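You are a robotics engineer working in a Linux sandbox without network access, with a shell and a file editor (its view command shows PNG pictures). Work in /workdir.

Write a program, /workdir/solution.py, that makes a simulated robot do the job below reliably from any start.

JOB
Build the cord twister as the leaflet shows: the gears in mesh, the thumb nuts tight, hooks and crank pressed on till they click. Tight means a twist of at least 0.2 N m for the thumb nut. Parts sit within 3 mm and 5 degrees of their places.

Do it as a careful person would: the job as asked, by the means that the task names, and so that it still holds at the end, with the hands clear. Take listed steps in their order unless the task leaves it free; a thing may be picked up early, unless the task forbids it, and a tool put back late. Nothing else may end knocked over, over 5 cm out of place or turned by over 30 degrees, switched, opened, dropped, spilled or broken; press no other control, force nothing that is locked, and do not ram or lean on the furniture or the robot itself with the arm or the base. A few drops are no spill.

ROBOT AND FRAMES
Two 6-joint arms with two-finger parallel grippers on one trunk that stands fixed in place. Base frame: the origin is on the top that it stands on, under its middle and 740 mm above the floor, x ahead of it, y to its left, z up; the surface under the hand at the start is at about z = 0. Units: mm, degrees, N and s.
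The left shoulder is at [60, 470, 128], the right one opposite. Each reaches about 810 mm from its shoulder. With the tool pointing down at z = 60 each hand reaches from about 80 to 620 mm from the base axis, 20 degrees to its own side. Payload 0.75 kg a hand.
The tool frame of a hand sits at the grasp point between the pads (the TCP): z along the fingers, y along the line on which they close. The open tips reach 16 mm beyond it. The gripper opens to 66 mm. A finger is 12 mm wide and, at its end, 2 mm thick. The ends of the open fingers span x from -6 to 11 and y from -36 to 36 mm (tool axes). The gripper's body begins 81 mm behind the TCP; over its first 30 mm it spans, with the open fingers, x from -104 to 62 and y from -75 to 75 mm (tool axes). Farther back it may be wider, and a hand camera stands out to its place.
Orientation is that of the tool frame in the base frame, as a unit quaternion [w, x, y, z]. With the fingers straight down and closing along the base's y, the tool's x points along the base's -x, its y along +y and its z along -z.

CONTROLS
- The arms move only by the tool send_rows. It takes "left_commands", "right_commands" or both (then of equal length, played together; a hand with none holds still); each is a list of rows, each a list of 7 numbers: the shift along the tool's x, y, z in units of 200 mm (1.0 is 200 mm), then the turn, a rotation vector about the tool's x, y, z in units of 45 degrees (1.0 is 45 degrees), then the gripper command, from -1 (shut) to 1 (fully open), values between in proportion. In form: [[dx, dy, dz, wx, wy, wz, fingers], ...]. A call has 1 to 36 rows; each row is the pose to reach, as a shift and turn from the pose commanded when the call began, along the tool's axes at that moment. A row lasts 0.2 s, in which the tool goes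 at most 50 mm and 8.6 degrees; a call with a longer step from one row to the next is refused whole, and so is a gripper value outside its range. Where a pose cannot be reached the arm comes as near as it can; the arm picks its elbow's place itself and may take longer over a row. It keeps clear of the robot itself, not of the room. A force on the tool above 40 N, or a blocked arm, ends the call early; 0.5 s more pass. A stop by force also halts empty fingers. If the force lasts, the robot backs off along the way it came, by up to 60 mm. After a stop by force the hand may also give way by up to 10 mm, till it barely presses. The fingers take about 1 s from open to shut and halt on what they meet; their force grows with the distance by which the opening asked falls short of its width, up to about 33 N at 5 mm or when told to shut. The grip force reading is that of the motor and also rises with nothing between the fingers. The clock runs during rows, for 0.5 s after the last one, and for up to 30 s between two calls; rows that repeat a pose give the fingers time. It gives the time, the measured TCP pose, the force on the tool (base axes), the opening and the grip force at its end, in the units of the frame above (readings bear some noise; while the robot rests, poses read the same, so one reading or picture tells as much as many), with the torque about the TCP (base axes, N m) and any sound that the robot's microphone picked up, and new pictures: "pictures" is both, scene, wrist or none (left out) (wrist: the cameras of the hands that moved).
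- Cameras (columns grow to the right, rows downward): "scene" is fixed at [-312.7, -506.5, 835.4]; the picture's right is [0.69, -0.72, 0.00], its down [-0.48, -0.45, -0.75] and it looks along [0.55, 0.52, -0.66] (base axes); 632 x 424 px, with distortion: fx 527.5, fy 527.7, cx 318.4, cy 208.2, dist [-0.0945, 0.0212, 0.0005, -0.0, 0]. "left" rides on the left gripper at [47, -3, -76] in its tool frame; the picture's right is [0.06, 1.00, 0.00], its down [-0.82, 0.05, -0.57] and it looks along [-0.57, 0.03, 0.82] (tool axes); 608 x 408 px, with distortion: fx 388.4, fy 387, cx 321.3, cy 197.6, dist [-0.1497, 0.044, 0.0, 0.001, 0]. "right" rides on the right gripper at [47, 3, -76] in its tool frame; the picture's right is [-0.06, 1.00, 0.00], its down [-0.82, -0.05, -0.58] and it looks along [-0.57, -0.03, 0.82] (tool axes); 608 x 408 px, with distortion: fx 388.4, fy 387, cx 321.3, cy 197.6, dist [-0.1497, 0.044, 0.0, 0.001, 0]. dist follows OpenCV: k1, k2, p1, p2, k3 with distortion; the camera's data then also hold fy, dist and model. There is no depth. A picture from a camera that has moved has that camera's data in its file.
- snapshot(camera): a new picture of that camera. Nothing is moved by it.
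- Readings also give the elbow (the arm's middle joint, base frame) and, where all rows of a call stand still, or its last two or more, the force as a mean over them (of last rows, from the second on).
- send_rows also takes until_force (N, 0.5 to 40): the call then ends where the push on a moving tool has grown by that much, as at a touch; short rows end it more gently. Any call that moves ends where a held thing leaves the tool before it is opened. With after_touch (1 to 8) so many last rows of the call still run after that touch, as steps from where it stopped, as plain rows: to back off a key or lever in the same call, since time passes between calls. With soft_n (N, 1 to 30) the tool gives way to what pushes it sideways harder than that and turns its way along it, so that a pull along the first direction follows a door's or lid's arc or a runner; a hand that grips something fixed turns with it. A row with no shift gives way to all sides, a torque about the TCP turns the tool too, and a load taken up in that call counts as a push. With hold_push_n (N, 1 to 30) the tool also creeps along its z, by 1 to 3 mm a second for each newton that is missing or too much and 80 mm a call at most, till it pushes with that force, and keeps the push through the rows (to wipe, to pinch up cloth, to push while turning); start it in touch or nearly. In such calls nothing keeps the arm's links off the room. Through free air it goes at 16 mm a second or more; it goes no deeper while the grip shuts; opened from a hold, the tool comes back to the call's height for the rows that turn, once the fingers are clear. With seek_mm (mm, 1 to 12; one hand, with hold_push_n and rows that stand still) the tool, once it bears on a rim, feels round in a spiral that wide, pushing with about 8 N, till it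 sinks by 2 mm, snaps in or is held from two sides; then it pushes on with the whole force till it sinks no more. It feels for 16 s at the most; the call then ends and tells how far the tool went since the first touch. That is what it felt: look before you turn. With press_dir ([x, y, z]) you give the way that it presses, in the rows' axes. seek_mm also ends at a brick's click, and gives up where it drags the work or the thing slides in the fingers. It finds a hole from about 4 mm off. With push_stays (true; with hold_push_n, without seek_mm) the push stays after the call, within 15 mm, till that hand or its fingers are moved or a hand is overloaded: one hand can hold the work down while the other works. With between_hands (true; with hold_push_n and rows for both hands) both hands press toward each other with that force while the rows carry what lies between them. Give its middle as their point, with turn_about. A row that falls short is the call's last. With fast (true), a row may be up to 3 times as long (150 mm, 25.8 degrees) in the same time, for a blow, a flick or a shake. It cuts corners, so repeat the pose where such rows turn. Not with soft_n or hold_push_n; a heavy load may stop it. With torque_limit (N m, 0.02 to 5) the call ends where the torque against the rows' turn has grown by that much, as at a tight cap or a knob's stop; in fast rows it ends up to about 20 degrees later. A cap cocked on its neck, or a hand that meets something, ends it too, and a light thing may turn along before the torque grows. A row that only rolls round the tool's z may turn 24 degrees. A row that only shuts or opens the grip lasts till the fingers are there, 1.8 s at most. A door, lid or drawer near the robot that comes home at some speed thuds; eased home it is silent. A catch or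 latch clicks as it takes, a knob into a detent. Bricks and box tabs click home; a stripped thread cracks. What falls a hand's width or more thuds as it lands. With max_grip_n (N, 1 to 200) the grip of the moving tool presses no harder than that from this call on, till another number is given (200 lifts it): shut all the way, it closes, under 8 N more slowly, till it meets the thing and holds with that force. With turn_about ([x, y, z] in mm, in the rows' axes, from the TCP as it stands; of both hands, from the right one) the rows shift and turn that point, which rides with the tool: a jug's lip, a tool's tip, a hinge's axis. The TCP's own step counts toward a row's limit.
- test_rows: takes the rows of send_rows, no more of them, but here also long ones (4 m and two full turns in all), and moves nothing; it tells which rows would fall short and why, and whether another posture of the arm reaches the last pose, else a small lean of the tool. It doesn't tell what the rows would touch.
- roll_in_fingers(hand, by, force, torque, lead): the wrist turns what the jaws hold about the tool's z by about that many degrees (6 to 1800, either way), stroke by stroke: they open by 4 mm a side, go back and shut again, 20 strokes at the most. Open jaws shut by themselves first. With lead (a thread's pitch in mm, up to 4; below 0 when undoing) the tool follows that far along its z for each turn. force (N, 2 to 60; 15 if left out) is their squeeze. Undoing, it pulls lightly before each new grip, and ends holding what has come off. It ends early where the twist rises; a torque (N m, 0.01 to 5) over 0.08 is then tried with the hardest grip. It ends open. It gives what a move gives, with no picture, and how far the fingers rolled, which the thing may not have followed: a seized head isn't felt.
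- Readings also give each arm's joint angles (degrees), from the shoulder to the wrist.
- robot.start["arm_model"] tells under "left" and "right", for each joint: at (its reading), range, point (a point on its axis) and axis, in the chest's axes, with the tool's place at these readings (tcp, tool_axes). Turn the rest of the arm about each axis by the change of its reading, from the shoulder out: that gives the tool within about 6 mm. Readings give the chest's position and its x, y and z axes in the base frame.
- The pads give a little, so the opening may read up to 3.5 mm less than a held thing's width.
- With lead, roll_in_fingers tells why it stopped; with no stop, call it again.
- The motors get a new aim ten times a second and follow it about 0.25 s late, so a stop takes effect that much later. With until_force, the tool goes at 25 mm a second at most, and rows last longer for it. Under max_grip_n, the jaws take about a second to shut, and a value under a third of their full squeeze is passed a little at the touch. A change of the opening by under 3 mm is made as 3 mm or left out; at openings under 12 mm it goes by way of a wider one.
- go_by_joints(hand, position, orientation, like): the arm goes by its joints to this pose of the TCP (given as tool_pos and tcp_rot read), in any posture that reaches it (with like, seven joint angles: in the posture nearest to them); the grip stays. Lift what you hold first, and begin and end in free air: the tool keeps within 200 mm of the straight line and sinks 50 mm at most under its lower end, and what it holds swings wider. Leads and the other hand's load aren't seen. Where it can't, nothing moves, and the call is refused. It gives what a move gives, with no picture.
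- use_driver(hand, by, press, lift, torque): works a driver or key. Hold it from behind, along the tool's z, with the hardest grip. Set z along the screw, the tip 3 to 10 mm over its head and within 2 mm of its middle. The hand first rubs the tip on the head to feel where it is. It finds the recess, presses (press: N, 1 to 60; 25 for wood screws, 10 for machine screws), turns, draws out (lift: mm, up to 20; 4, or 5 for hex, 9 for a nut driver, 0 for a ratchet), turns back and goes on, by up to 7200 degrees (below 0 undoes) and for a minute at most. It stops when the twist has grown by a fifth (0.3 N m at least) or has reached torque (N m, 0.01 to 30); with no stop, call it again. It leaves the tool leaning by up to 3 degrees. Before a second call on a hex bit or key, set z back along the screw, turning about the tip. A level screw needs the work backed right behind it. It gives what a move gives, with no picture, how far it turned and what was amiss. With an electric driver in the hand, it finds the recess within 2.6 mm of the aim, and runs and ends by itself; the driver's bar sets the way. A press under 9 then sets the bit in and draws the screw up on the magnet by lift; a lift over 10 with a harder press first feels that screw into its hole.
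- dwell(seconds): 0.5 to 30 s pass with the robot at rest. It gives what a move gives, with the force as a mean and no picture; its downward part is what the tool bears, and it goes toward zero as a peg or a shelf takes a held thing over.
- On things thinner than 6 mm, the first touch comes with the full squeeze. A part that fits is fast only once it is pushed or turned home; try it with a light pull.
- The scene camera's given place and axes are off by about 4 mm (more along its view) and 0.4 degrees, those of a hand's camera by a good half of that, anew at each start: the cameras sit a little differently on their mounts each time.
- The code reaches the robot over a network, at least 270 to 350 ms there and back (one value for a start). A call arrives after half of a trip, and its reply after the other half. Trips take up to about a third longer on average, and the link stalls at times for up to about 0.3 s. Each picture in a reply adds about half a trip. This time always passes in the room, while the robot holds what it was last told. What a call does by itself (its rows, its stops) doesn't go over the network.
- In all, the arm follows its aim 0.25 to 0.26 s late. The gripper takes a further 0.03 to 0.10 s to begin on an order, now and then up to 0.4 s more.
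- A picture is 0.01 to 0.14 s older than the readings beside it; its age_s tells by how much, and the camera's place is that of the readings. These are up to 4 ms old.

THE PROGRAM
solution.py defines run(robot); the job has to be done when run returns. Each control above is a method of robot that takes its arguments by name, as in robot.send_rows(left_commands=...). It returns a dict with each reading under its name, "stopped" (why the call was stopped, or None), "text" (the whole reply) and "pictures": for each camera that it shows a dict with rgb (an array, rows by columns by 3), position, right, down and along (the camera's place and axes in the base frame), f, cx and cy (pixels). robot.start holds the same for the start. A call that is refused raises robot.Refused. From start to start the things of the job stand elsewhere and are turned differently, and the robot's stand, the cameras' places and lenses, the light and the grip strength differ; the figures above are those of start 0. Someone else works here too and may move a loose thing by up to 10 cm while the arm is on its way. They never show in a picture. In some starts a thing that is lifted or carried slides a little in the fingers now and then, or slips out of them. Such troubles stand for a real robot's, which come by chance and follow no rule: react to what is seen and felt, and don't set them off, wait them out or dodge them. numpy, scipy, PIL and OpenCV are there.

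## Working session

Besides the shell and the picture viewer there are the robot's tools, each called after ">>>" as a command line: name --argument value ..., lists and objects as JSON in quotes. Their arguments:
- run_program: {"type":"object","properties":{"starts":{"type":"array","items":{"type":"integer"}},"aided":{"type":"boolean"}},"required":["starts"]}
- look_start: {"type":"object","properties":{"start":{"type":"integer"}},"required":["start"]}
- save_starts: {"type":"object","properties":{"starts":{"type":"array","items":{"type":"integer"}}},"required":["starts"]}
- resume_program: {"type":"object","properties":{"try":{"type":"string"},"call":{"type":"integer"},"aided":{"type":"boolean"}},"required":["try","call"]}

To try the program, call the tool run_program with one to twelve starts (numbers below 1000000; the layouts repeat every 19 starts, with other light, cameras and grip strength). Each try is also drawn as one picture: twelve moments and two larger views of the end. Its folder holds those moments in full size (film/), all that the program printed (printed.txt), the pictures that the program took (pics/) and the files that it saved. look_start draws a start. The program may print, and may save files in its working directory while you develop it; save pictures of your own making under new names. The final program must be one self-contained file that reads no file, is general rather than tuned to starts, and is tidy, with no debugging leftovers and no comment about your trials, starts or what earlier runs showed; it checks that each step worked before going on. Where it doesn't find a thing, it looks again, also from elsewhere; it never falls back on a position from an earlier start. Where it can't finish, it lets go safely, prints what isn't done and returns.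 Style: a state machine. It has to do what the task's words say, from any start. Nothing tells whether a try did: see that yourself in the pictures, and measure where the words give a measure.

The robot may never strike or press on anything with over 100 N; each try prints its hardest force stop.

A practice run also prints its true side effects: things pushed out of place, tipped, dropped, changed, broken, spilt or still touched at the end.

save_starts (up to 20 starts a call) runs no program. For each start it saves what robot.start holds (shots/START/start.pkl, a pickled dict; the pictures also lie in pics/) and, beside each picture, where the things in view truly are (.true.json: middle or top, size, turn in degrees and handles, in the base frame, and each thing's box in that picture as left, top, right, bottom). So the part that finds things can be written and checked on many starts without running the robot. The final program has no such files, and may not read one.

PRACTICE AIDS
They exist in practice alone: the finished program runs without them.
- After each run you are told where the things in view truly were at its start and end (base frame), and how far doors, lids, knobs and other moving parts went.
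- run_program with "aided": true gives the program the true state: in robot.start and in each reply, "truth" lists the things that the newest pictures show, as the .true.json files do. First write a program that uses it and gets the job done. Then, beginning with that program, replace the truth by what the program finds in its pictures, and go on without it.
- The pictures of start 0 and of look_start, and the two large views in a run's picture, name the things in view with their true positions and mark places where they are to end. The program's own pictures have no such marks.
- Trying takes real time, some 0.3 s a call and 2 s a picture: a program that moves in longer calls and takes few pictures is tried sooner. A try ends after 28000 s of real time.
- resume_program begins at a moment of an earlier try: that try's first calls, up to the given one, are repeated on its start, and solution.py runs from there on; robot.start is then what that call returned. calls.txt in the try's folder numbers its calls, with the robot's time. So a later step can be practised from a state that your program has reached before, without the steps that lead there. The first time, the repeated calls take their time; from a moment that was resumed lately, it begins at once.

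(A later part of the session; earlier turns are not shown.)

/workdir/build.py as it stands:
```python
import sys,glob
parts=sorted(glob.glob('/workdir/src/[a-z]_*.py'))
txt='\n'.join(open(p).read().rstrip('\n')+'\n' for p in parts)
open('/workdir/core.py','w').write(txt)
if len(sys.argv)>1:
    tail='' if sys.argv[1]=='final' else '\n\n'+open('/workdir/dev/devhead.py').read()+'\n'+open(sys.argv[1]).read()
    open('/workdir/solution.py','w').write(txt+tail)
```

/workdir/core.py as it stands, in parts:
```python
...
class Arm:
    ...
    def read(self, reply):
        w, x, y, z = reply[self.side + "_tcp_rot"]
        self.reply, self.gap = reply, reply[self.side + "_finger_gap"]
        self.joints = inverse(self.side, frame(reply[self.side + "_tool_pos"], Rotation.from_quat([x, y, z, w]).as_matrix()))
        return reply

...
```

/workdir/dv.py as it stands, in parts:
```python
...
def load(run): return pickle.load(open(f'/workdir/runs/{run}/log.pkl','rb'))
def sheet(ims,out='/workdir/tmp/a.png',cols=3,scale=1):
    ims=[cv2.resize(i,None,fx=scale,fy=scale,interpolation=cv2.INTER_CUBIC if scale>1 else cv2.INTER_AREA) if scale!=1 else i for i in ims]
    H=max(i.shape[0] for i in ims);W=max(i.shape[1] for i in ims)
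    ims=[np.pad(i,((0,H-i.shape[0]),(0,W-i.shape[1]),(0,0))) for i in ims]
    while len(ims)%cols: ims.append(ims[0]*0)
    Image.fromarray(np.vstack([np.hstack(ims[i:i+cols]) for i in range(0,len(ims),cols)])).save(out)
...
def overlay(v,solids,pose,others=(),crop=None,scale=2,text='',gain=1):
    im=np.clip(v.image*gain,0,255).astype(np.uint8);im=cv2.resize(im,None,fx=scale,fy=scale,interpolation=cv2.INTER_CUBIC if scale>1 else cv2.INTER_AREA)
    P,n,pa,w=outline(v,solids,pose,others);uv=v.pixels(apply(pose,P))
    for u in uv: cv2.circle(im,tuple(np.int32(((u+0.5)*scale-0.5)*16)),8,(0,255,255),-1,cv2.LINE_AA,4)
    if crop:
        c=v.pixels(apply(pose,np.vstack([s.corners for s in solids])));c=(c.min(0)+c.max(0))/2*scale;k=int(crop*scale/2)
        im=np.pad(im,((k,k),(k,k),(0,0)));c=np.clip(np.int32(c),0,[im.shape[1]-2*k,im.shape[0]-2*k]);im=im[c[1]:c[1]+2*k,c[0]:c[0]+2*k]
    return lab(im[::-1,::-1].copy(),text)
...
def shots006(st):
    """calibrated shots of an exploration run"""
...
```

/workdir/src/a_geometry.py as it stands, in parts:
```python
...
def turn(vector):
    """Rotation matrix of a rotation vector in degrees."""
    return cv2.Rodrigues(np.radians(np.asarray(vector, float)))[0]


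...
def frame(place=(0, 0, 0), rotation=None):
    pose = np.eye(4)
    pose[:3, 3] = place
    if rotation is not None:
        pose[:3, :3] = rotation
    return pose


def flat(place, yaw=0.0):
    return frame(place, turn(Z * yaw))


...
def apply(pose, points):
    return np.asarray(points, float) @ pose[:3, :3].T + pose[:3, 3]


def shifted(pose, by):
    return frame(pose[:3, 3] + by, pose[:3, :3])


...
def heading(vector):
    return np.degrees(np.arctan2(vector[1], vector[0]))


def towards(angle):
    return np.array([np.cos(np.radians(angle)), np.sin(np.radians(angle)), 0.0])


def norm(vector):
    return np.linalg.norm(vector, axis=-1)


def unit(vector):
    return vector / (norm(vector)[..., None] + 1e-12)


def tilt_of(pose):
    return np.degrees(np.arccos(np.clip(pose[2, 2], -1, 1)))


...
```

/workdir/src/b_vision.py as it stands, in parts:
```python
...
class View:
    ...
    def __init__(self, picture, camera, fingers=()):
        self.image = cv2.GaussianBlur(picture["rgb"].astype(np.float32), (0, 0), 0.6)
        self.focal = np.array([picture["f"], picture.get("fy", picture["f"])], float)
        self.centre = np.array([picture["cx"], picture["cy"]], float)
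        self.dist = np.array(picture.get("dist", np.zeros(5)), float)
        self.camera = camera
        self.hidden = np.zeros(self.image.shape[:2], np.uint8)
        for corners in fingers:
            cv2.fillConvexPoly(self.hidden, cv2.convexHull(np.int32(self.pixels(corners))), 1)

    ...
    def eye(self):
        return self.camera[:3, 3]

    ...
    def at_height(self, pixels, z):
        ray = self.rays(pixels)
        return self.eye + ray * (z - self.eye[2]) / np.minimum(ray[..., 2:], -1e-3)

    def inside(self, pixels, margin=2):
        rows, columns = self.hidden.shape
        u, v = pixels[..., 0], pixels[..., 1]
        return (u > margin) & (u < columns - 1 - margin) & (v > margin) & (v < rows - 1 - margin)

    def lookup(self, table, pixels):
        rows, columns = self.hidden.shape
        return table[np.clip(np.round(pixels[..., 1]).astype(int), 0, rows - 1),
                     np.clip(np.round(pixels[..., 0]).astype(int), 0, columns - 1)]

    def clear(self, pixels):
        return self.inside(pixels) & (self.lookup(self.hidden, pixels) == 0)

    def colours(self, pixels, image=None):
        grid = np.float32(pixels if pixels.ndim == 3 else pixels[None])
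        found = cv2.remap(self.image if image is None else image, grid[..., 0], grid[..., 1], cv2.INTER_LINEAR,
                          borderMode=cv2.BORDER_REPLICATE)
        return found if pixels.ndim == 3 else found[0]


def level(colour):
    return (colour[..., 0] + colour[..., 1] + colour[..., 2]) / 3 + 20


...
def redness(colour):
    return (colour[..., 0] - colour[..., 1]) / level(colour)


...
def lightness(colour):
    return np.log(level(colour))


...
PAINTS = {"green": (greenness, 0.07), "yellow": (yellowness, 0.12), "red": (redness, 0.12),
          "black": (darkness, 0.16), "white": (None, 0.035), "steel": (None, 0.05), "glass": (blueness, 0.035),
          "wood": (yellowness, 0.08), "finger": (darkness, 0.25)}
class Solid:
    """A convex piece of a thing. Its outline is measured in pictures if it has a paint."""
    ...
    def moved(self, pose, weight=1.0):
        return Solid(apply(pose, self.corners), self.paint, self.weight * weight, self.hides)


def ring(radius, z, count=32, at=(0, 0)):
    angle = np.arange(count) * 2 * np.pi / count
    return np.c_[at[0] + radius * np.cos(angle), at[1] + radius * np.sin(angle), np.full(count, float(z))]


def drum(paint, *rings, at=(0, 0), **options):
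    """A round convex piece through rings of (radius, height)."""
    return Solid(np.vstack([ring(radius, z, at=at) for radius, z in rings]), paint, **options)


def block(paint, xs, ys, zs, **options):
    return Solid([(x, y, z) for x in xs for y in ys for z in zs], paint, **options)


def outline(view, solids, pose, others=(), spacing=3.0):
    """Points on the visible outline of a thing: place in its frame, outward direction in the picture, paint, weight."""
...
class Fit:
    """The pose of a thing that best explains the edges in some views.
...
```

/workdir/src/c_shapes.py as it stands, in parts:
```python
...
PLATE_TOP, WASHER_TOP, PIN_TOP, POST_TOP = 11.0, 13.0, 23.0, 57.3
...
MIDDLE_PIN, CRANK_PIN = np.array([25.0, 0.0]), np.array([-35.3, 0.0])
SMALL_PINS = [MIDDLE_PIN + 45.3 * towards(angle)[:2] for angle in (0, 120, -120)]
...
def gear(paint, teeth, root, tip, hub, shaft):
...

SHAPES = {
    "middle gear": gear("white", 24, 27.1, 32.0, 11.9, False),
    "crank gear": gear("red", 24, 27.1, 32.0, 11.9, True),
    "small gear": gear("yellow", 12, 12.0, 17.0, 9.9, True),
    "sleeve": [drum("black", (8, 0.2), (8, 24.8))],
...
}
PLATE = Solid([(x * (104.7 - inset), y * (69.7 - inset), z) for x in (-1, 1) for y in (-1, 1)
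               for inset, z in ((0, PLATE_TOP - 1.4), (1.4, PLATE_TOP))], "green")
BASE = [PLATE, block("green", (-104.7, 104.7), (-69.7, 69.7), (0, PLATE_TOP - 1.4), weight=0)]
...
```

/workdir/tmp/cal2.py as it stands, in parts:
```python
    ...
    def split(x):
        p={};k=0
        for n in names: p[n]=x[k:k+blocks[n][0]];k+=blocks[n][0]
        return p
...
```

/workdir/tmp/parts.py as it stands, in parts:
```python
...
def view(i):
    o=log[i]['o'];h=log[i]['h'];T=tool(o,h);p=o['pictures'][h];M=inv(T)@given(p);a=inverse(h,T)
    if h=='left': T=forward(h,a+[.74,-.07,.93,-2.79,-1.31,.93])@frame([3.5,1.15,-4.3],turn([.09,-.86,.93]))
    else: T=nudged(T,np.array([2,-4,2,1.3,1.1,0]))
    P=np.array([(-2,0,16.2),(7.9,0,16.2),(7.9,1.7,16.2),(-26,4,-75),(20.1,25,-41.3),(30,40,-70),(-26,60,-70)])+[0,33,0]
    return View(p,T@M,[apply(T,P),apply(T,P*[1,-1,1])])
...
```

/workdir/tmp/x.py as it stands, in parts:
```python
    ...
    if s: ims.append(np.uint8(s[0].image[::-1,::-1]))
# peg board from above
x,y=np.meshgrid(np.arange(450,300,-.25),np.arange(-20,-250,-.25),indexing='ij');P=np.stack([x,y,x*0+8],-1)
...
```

View /workdir/tmp/a.png

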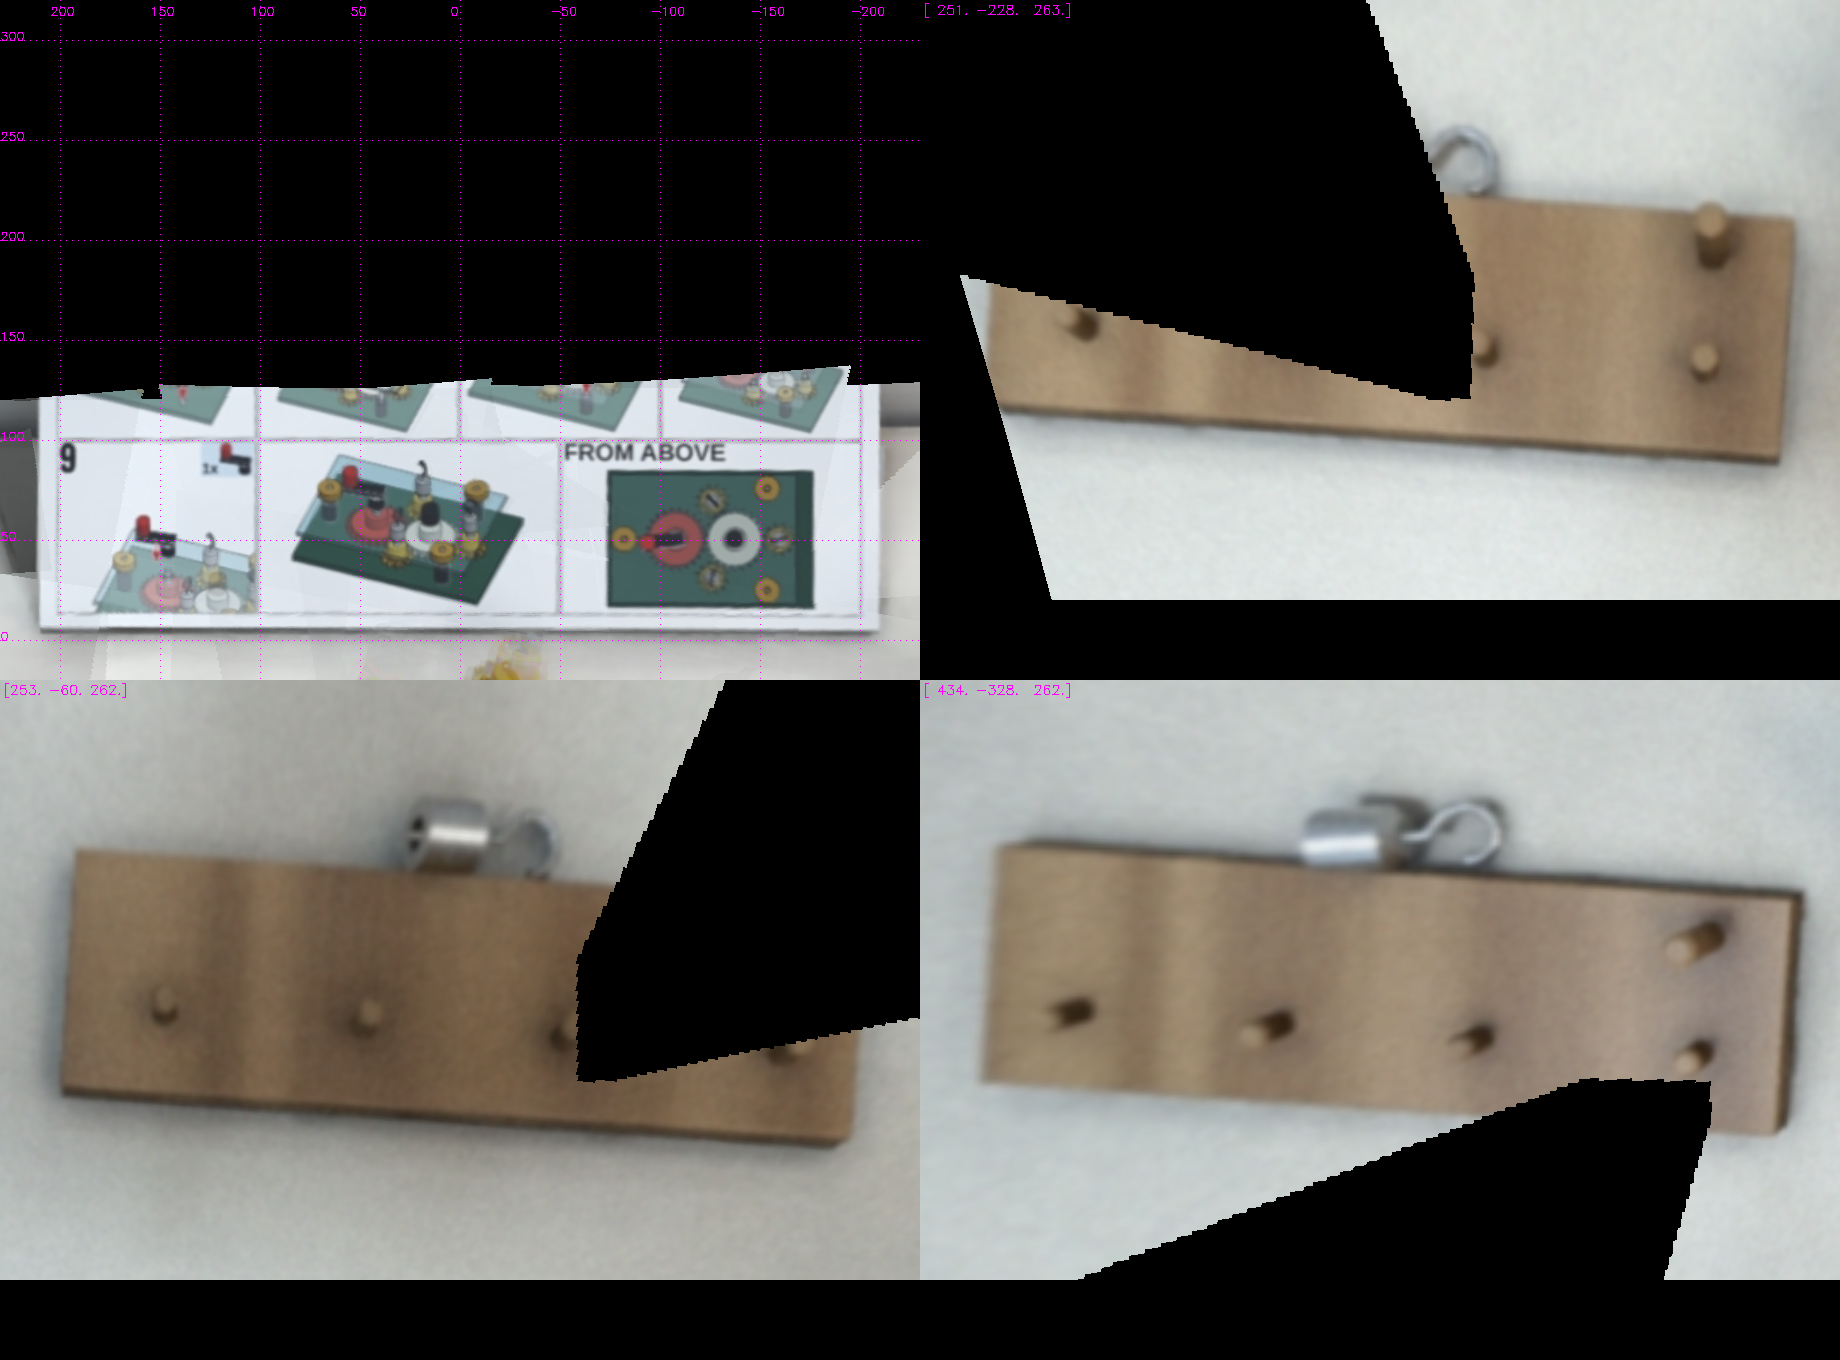

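```bash
cd /workdir && python3 - <<'E'
s=open('src/c_shapes.py').read()
old=s[s.index("SHAPES = {"):s.index("PLATE = Solid(")]
new='''def wire(path):
    """A bent steel wire in the plane y = 0, through points (x, z)."""
    bead = 1.25 * unit(np.array([(x, y, z) for x in (-1, 0, 1) for y in (-1, 0, 1) for z in (-1, 0, 1) if x or y or z]))
    return [Solid(np.vstack([bead + (x, 0, z) for x, z in ends]), "steel", weight=0.5) for ends in zip(path, path[1:])]


HOOK_BODY = [drum("steel", (8, 0), (8, 15.3), (5.1, 18.3))] + wire([(0, 18.3), (0, 24.6)])
HOOK_LOOP = wire([(0, 32.6) + 8.1 * towards(angle)[:2] for angle in range(-90, 211, 30)])
SHAPES = {
    "middle gear": gear("white", 24, 27.1, 32.0, 11.9, False),
    "crank gear": gear("red", 24, 27.1, 32.0, 11.9, True),
    "small gear": gear("yellow", 12, 12.0, 17.0, 9.9, True),
    "sleeve": [drum("black", (8, 0.2), (8, 24.8))],
    "cover": [block("glass", (-127, 63), (-66, 66), (0, 5), hides=False), drum("black", (9.9, 5), (9.9, 24), (9, 25))],
    "nut": [drum("yellow", (12.8, 2.2), (12.8, 13))],
    "hook": HOOK_BODY + HOOK_LOOP,
    "crank": [drum("black", (9, 0), (9, 17.2)), block("black", (-8.6, 37.3), (-6.5, 6.5), (17.2, 22.2)),
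              drum("red", (5.7, 22.2), (7.8, 24.3), (7.8, 44), (5.7, 46.1), at=(29.9, 0))],
    "peg board": [block("wood", (-100, 100), (-30, 30), (0, 8)), drum("wood", (4, 8), (4, 25), at=(79, 20.5))]
    + [drum("wood", (3.2, 8), (3.2, 20), at=(x, -7.5)) for x in (-77.5, -26, 25.5, 77.5)],
    "roll": [drum("wood", (18, 0), (18, 76), (6, 85)), drum("wood", (5, 85), (5, 97))],
}
'''
s=s.replace(old,new)
open('src/c_shapes.py','w').write(s)

s=open('src/b_vision.py').read()
s=s.replace('''        self.camera = camera
        self.hidden''','''        self.camera, self.slopes = camera, {}
        self.hidden''')
s+='''

def scan(view, solids, poses, reach, others=()):
    """The one of some poses whose outline lies best on edges when it is slid up to reach mm over the table."""
    best, best_score = poses[0], -1.0
    for pose in poses:
        points, normals, paints, weights = outline(view, solids, pose, others)
        if len(points) < 6:
            continue
        every = slice(None, None, 1 + len(points) // 120)
        points, normals, paints, weights = apply(pose, points[every]), normals[every], paints[every], weights[every]
        middle = points.mean(0)
        span = reach * view.focal[0] / norm(middle - view.eye)
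        steps = np.linspace(-span, span, 2 * int(min(span / 1.5, 14)) + 1) if span > 1.5 else np.zeros(1)
        shifts = np.stack(np.meshgrid(steps, steps), -1).reshape(-1, 2)
        pixels = view.pixels(points) + shifts[:, None]
        score = np.zeros(len(shifts))
        for index in np.unique(paints):
            mine = paints == index
            slope = view.colours(pixels[:, mine], paint_slopes(view, index))
            fall = -(slope * normals[mine]).sum(-1)
            fall = abs(fall) if list(PAINTS.values())[index][0] is None else np.maximum(fall, 0)
            score += (fall / (fall + 1.5) * (fall / (norm(slope) + 1e-6)) ** 2) @ weights[mine]
        score /= weights.sum() + 2
        if score.max() > best_score:
            place = view.at_height(view.pixels(middle) + shifts[score.argmax()], middle[2])
            best, best_score = shifted(pose, place - middle), score.max()
    return best, best_score


def paint_slopes(view, index):
    if index not in view.slopes:
        measure, least = list(PAINTS.values())[index]
        values = cv2.GaussianBlur((measure or lightness)(view.image) / least, (0, 0), 0.8)
        slopes = np.dstack([cv2.Sobel(values, cv2.CV_32F, 1, 0), cv2.Sobel(values, cv2.CV_32F, 0, 1)]) / 2
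        slopes[cv2.dilate(view.hidden, np.ones((5, 5))) > 0] = 0
        slopes[[0, -1]] = slopes[:, [0, -1]] = 0
        view.slopes[index] = slopes
    return view.slopes[index]
'''
open('src/b_vision.py','w').write(s)
E
cat > src/e_things.py <<'E'

# ---------------------------------------------------------------------------
# Finding things
# ---------------------------------------------------------------------------


def standing(period, step):
    return [flat((0, 0, 0), yaw) for yaw in np.arange(0, period, step)]


def lying(anchor, height, rolls=(0,), tilt=90, step=15):
    """Poses of a part on its side that has its point anchor so high over the origin."""
    return [flat((0, 0, height), yaw) @ frame(rotation=turn(Y * tilt)) @ flat((0, 0, 0), roll) @ frame(-np.array(anchor))
            for yaw in range(0, 360, step) for roll in rolls]


# For each kind: the tint and the size (mm) of the patch that gives it away, that patch's height, and its poses.
LOOKS = {
    "middle gear": ("busy", 18, 8, standing(15, 3.75)),
    "crank gear": ("red", 14, 9, standing(15, 3.75)),
    "small gear": ("yellow", 7, 9, standing(30, 7.5)),
    "sleeve": ("dark", 5, 12, standing(1, 1)),
    "cover": ("dark", 5, 15, standing(360, 3)),
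    "nut": ("yellow", 7, 8, standing(1, 1)),
    "hook": ("busy", 6, 8, lying((0, 0, 14), 8)),
    "crank": ("red", 4, 8, lying((29.9, 0, 35), 8.5, (90, -90), step=10)),
    "peg board": ("wood", 35, 8, standing(360, 3)),
    "roll": ("wood", 12, 45, standing(1, 1)),
}
TINT_SHARE = {"middle gear": 0.13, "crank gear": 0.55, "hook": 0.2, "peg board": 0.3}
TABLE = np.stack(np.meshgrid(np.arange(-40, 680, 2.0), np.arange(-440, 700, 2.0), [0.0], indexing="ij"), -1)[:, :, 0]


class Thing:
    def __init__(self, kind, pose, score=0.0):
        self.kind, self.pose, self.score = kind, pose, score

    @property
    def solids(self):
        return [solid.moved(self.pose) for solid in SHAPES[self.kind]]

    @property
    def middle(self):
        corners = np.vstack([solid.corners for solid in self.solids])
        return (corners.min(0) + corners.max(0)) / 2

    @property
    def upright(self):
        return tilt_of(self.pose) < 20


def tints(view):
    """Masks of the kit's colours, and of fine grey detail."""
    image = view.image
    gold, red, light = (image[..., 1] - image[..., 2]) / level(image), redness(image), lightness(image)
    found = {"yellow": (gold > 0.36) & (red > -0.05) & (red < 0.5), "red": red > 0.55,
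             "green": (red < -0.15) & (gold > 0.02),
             "wood": (red > 0.14) & (red < 0.5) & (gold > 0.1) & (gold < 0.42)}
    grey = (abs(red) < 0.13) & (abs(gold) < 0.15)
    found["dark"] = (light < np.percentile(light[view.hidden == 0], 75) - 0.7) & (abs(red) < 0.2) & (gold < 0.15)
    slope = np.hypot(cv2.Sobel(light, cv2.CV_32F, 1, 0), cv2.Sobel(light, cv2.CV_32F, 0, 1)) / 8
    found["busy"] = (slope > 0.025) & (cv2.erode(np.uint8(grey & (view.hidden == 0)), np.ones((5, 5))) > 0)
    return {name: np.float32(mask & (view.hidden == 0)) for name, mask in found.items()}


def patches(view, mask, size, height, share):
    """The places at which the most of a mask lies within about size mm."""
    places = TABLE + Z * height
    pixels = view.pixels(places)
    seen = view.inside(pixels) & (norm(places - view.eye) < 480)
    amount = cv2.GaussianBlur(view.lookup(mask, pixels) * np.float32(seen), (0, 0), size / 2)
    peaks = (amount == cv2.dilate(amount, np.ones((11, 11)))) & (amount > share)
    found = []
    for place in TABLE[peaks][np.argsort(-amount[peaks])]:
        if all(norm(place - other) > max(10, size) for other in found):
            found.append(place)
    return found


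def shown_share(view, solids, pose):
    pixels = view.pixels(apply(pose, np.vstack([solid.corners for solid in solids])))
    return view.clear(pixels).mean()


def find_base(view):
    """The fit of the bare base, from the pattern of its brass washers, or None."""
    masks, pins = tints(view), np.array([(*pin, 0) for pin in (MIDDLE_PIN, CRANK_PIN, *SMALL_PINS)])
    washers = np.array([place for place in patches(view, masks["yellow"], 6, WASHER_TOP, 0.2)
                        if view.lookup(masks["green"], view.pixels(place + ring(15, PLATE_TOP))).mean() > 0.5])
    plate = np.array([(x, y, PLATE_TOP) for x in np.linspace(-95, 95, 9) for y in np.linspace(-60, 60, 7)])
    guesses = []
    for one, other in itertools.combinations(washers, 2):
        for first, second in itertools.permutations(pins, 2):
            if abs(norm(other - one) / norm(second - first) - 1) < 0.2:
                pose = flat((one + other) / 2, heading(other - one) - heading(second - first)) @ frame(-(first + second) / 2)
                misses = norm(apply(pose, pins)[:, None] - washers).min(0)
                pixels = view.pixels(apply(pose, plate))
                green = view.lookup(masks["green"], pixels)[view.clear(pixels)]
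                guesses.append((np.maximum(0, 1 - misses / 12).sum() + 4 * green.sum() / (len(green) + 1), pose))
    guesses.sort(key=lambda guess: -guess[0])
    fits = [Fit([view], BASE, pose, (15, 15, 20, 5, 5, 5), (24, 16, 10, 6, 3, 2)) for _, pose in guesses[:3]]
    fits = [fit for fit in fits if fit.support > 0.7 and fit.count > 80]
    return max(fits, key=lambda fit: fit.support) if fits else None


def spread_of(pose, shift, rise, lean, spin):
    """A doubt that is given along and about the vertical, as a covariance in the pose's own axes."""
    axes = np.kron(np.eye(2), pose[:3, :3])
    return axes.T @ np.diag(np.array([shift, shift, rise, lean, lean, spin], float) ** 2) @ axes


def find_things(view, kinds, known=(), near=None):
    """Things of these kinds that a view seems to show; known are solids that hide or are to be left aside."""
    masks, found = tints(view), []
    aside = np.zeros_like(view.hidden)
    for solid in known:
        cv2.fillConvexPoly(aside, cv2.convexHull(np.int32(np.clip(view.pixels(solid.corners), -3000, 3000))), 1)
    for kind in kinds:
        tint, size, height, poses = LOOKS[kind]
        solids = HOOK_BODY if kind == "hook" else SHAPES[kind]
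        for place in patches(view, masks[tint] * (aside == 0), size, height, TINT_SHARE.get(kind, 0.35))[:10]:
            if near is not None and norm(place[:2] - near[0][:2]) > near[1]:
                continue
            pose, score = scan(view, solids, [shifted(pose, place) for pose in poses], 6 + size * 0.6)
            fit = Fit([view], solids, pose, spread_of(pose, 4, 1.0, 0.5 if pose[2, 2] > 0.9 else 5, 5), (5, 3, 2))
            thing = Thing(kind, fit.pose, fit.support)
            thing.scan, thing.shown, thing.count, thing.view = score, shown_share(view, solids, fit.pose), fit.count, view
            found.append(thing)
    return found
E
sed -i '1i import itertools\n' src/a_geometry.py; python3 build.py
cat > tmp/det.py <<'E'
import sys; sys.path.insert(0,'/workdir')
from dv import *
NAME={'spacer sleeve':'sleeve','thumb nut':'nut','cord hook':'hook','hand crank':'crank','cover plate':'cover','display roll':'roll'}
lay=pickle.load(open('tmp/layouts.pkl','rb'));R=[]
for st in map(int,sys.argv[1:]):
    arms,S,B=shots006(st);t0=time.time()
    for s in S:
        if s.tag!='survey': continue
        for t in find_things(s,list(LOOKS),[x.moved(B) for x in BASE]):
            c=t.middle;d=min([norm(c[:2]-x['centre'][:2]) for x in lay[st] if NAME.get(x['name'],x['name'])==t.kind]+[999])
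            R.append(dict(st=st,i=s.i,kind=t.kind,c=c,d=d,sup=t.score,scan=t.scan,shown=t.shown,n=t.count,dist=norm(c-s.eye),im=overlay(s,SHAPES[t.kind] if t.kind!='hook' else HOOK_BODY,t.pose,crop=110 if t.kind not in('cover','peg board') else 330,scale=1.5 if t.kind not in('cover','peg board') else .5,text='%.2f %.2f %.1f'%(t.score,t.scan,t.shown)) if t.score>.3 else None))
    print(st,time.time()-t0)
pickle.dump(R,open(f'tmp/det_{sys.argv[1]}.pkl','wb'))
E
export OMP_NUM_THREADS=1 OPENBLAS_NUM_THREADS=1; (python3 tmp/det.py 3 9 10 & python3 tmp/det.py 14 18; wait) 2>&1 | tail
```

```text
14 51.56798577308655
18 60.6747407913208
3 52.92865872383118
9 58.143657207489014
10 51.645477533340454
```

```bash
cd /workdir && cat > tmp/det2.py <<'E'
import sys; sys.path.insert(0,'/workdir')
from dv import *
R=pickle.load(open('tmp/det_3.pkl','rb'))+pickle.load(open('tmp/det_14.pkl','rb'))
for k in LOOKS:
    r=[x for x in R if x['kind']==k and x['shown']>.6];T=[x for x in r if x['d']<12];F=[x for x in r if x['d']>=12]
    q=lambda a,n:np.percentile([x[n] for x in a],[0,10,50,90,100]) if a else None
    print(k,len(T),len(F),'sup',q(T,'sup'),q(F,'sup'),'scan',q(T,'scan'),q(F,'scan'))
ims=[]
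for k in sys.argv[1].split(','):
    r=sorted([x for x in R if x['kind']==k and x['shown']>.6 and x['im'] is not None and (x['d']<12)==(sys.argv[2]=='t')],key=lambda x:-x['sup'] if sys.argv[2]!='t' else x['sup'])[:int(sys.argv[3])]
    ims+=[cv2.putText(x['im'].copy(),'%s %d/%d'%(k[:8],x['st'],x['i']),(2,158),0,.45,(255,0,0)) for x in r]
sheet(ims,cols=11)
E
python3 tmp/det2.py "middle gear,crank gear,small gear,sleeve,cover,nut,hook,crank,peg board,roll" f 11
```

```text
middle gear 19 407 sup [0.38 0.48 0.67 0.76 0.78] [0.06 0.12 0.23 0.37 0.56] scan [0.29 0.35 0.43 0.51 0.55] [0.14 0.22 0.28 0.38 0.48]
crank gear 13 0 sup [0.92 0.92 0.95 0.97 0.99] None scan [0.46 0.47 0.53 0.59 0.62] None
small gear 49 90 sup [0.72 0.82 0.92 0.97 0.99] [0.1  0.14 0.21 0.28 0.32] scan [0.45 0.49 0.55 0.62 0.65] [0.15 0.17 0.19 0.22 0.27]
sleeve 47 500 sup [0.83 0.97 1.   1.   1.  ] [0.   0.   0.21 0.41 0.87] scan [0.58 0.66 0.74 0.77 0.78] [0.01 0.08 0.19 0.3  0.68]
cover 17 513 sup [0.93 0.98 1.   1.   1.  ] [0.   0.07 0.17 0.32 0.78] scan [0.46 0.55 0.69 0.72 0.73] [0.04 0.11 0.18 0.26 0.52]
nut 58 83 sup [0.57 0.77 0.91 1.   1.  ] [0.08 0.25 0.38 0.51 0.65] scan [0.56 0.65 0.69 0.7  0.71] [0.13 0.23 0.37 0.44 0.52]
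hook 46 872 sup [0.37 0.5  0.68 0.85 0.95] [0.11 0.3  0.45 0.68 0.89] scan [0.43 0.5  0.58 0.64 0.71] [0.23 0.33 0.44 0.64 0.77]
crank 10 71 sup [0.62 0.84 0.89 0.97 1.  ] [0.17 0.21 0.31 0.46 1.  ] scan [0.51 0.57 0.64 0.72 0.74] [0.18 0.21 0.28 0.41 0.73]
peg board 4 15 sup [0.93 0.94 0.97 0.99 0.99] [0.12 0.13 0.61 0.96 1.  ] scan [0.46 0.47 0.51 0.53 0.53] [0.13 0.16 0.34 0.44 0.53]
roll 2 39 sup [0.67 0.67 0.69 0.7  0.7 ] [0.   0.06 0.14 0.4  0.68] scan [0.51 0.51 0.51 0.52 0.52] [0.05 0.09 0.17 0.31 0.52]
```

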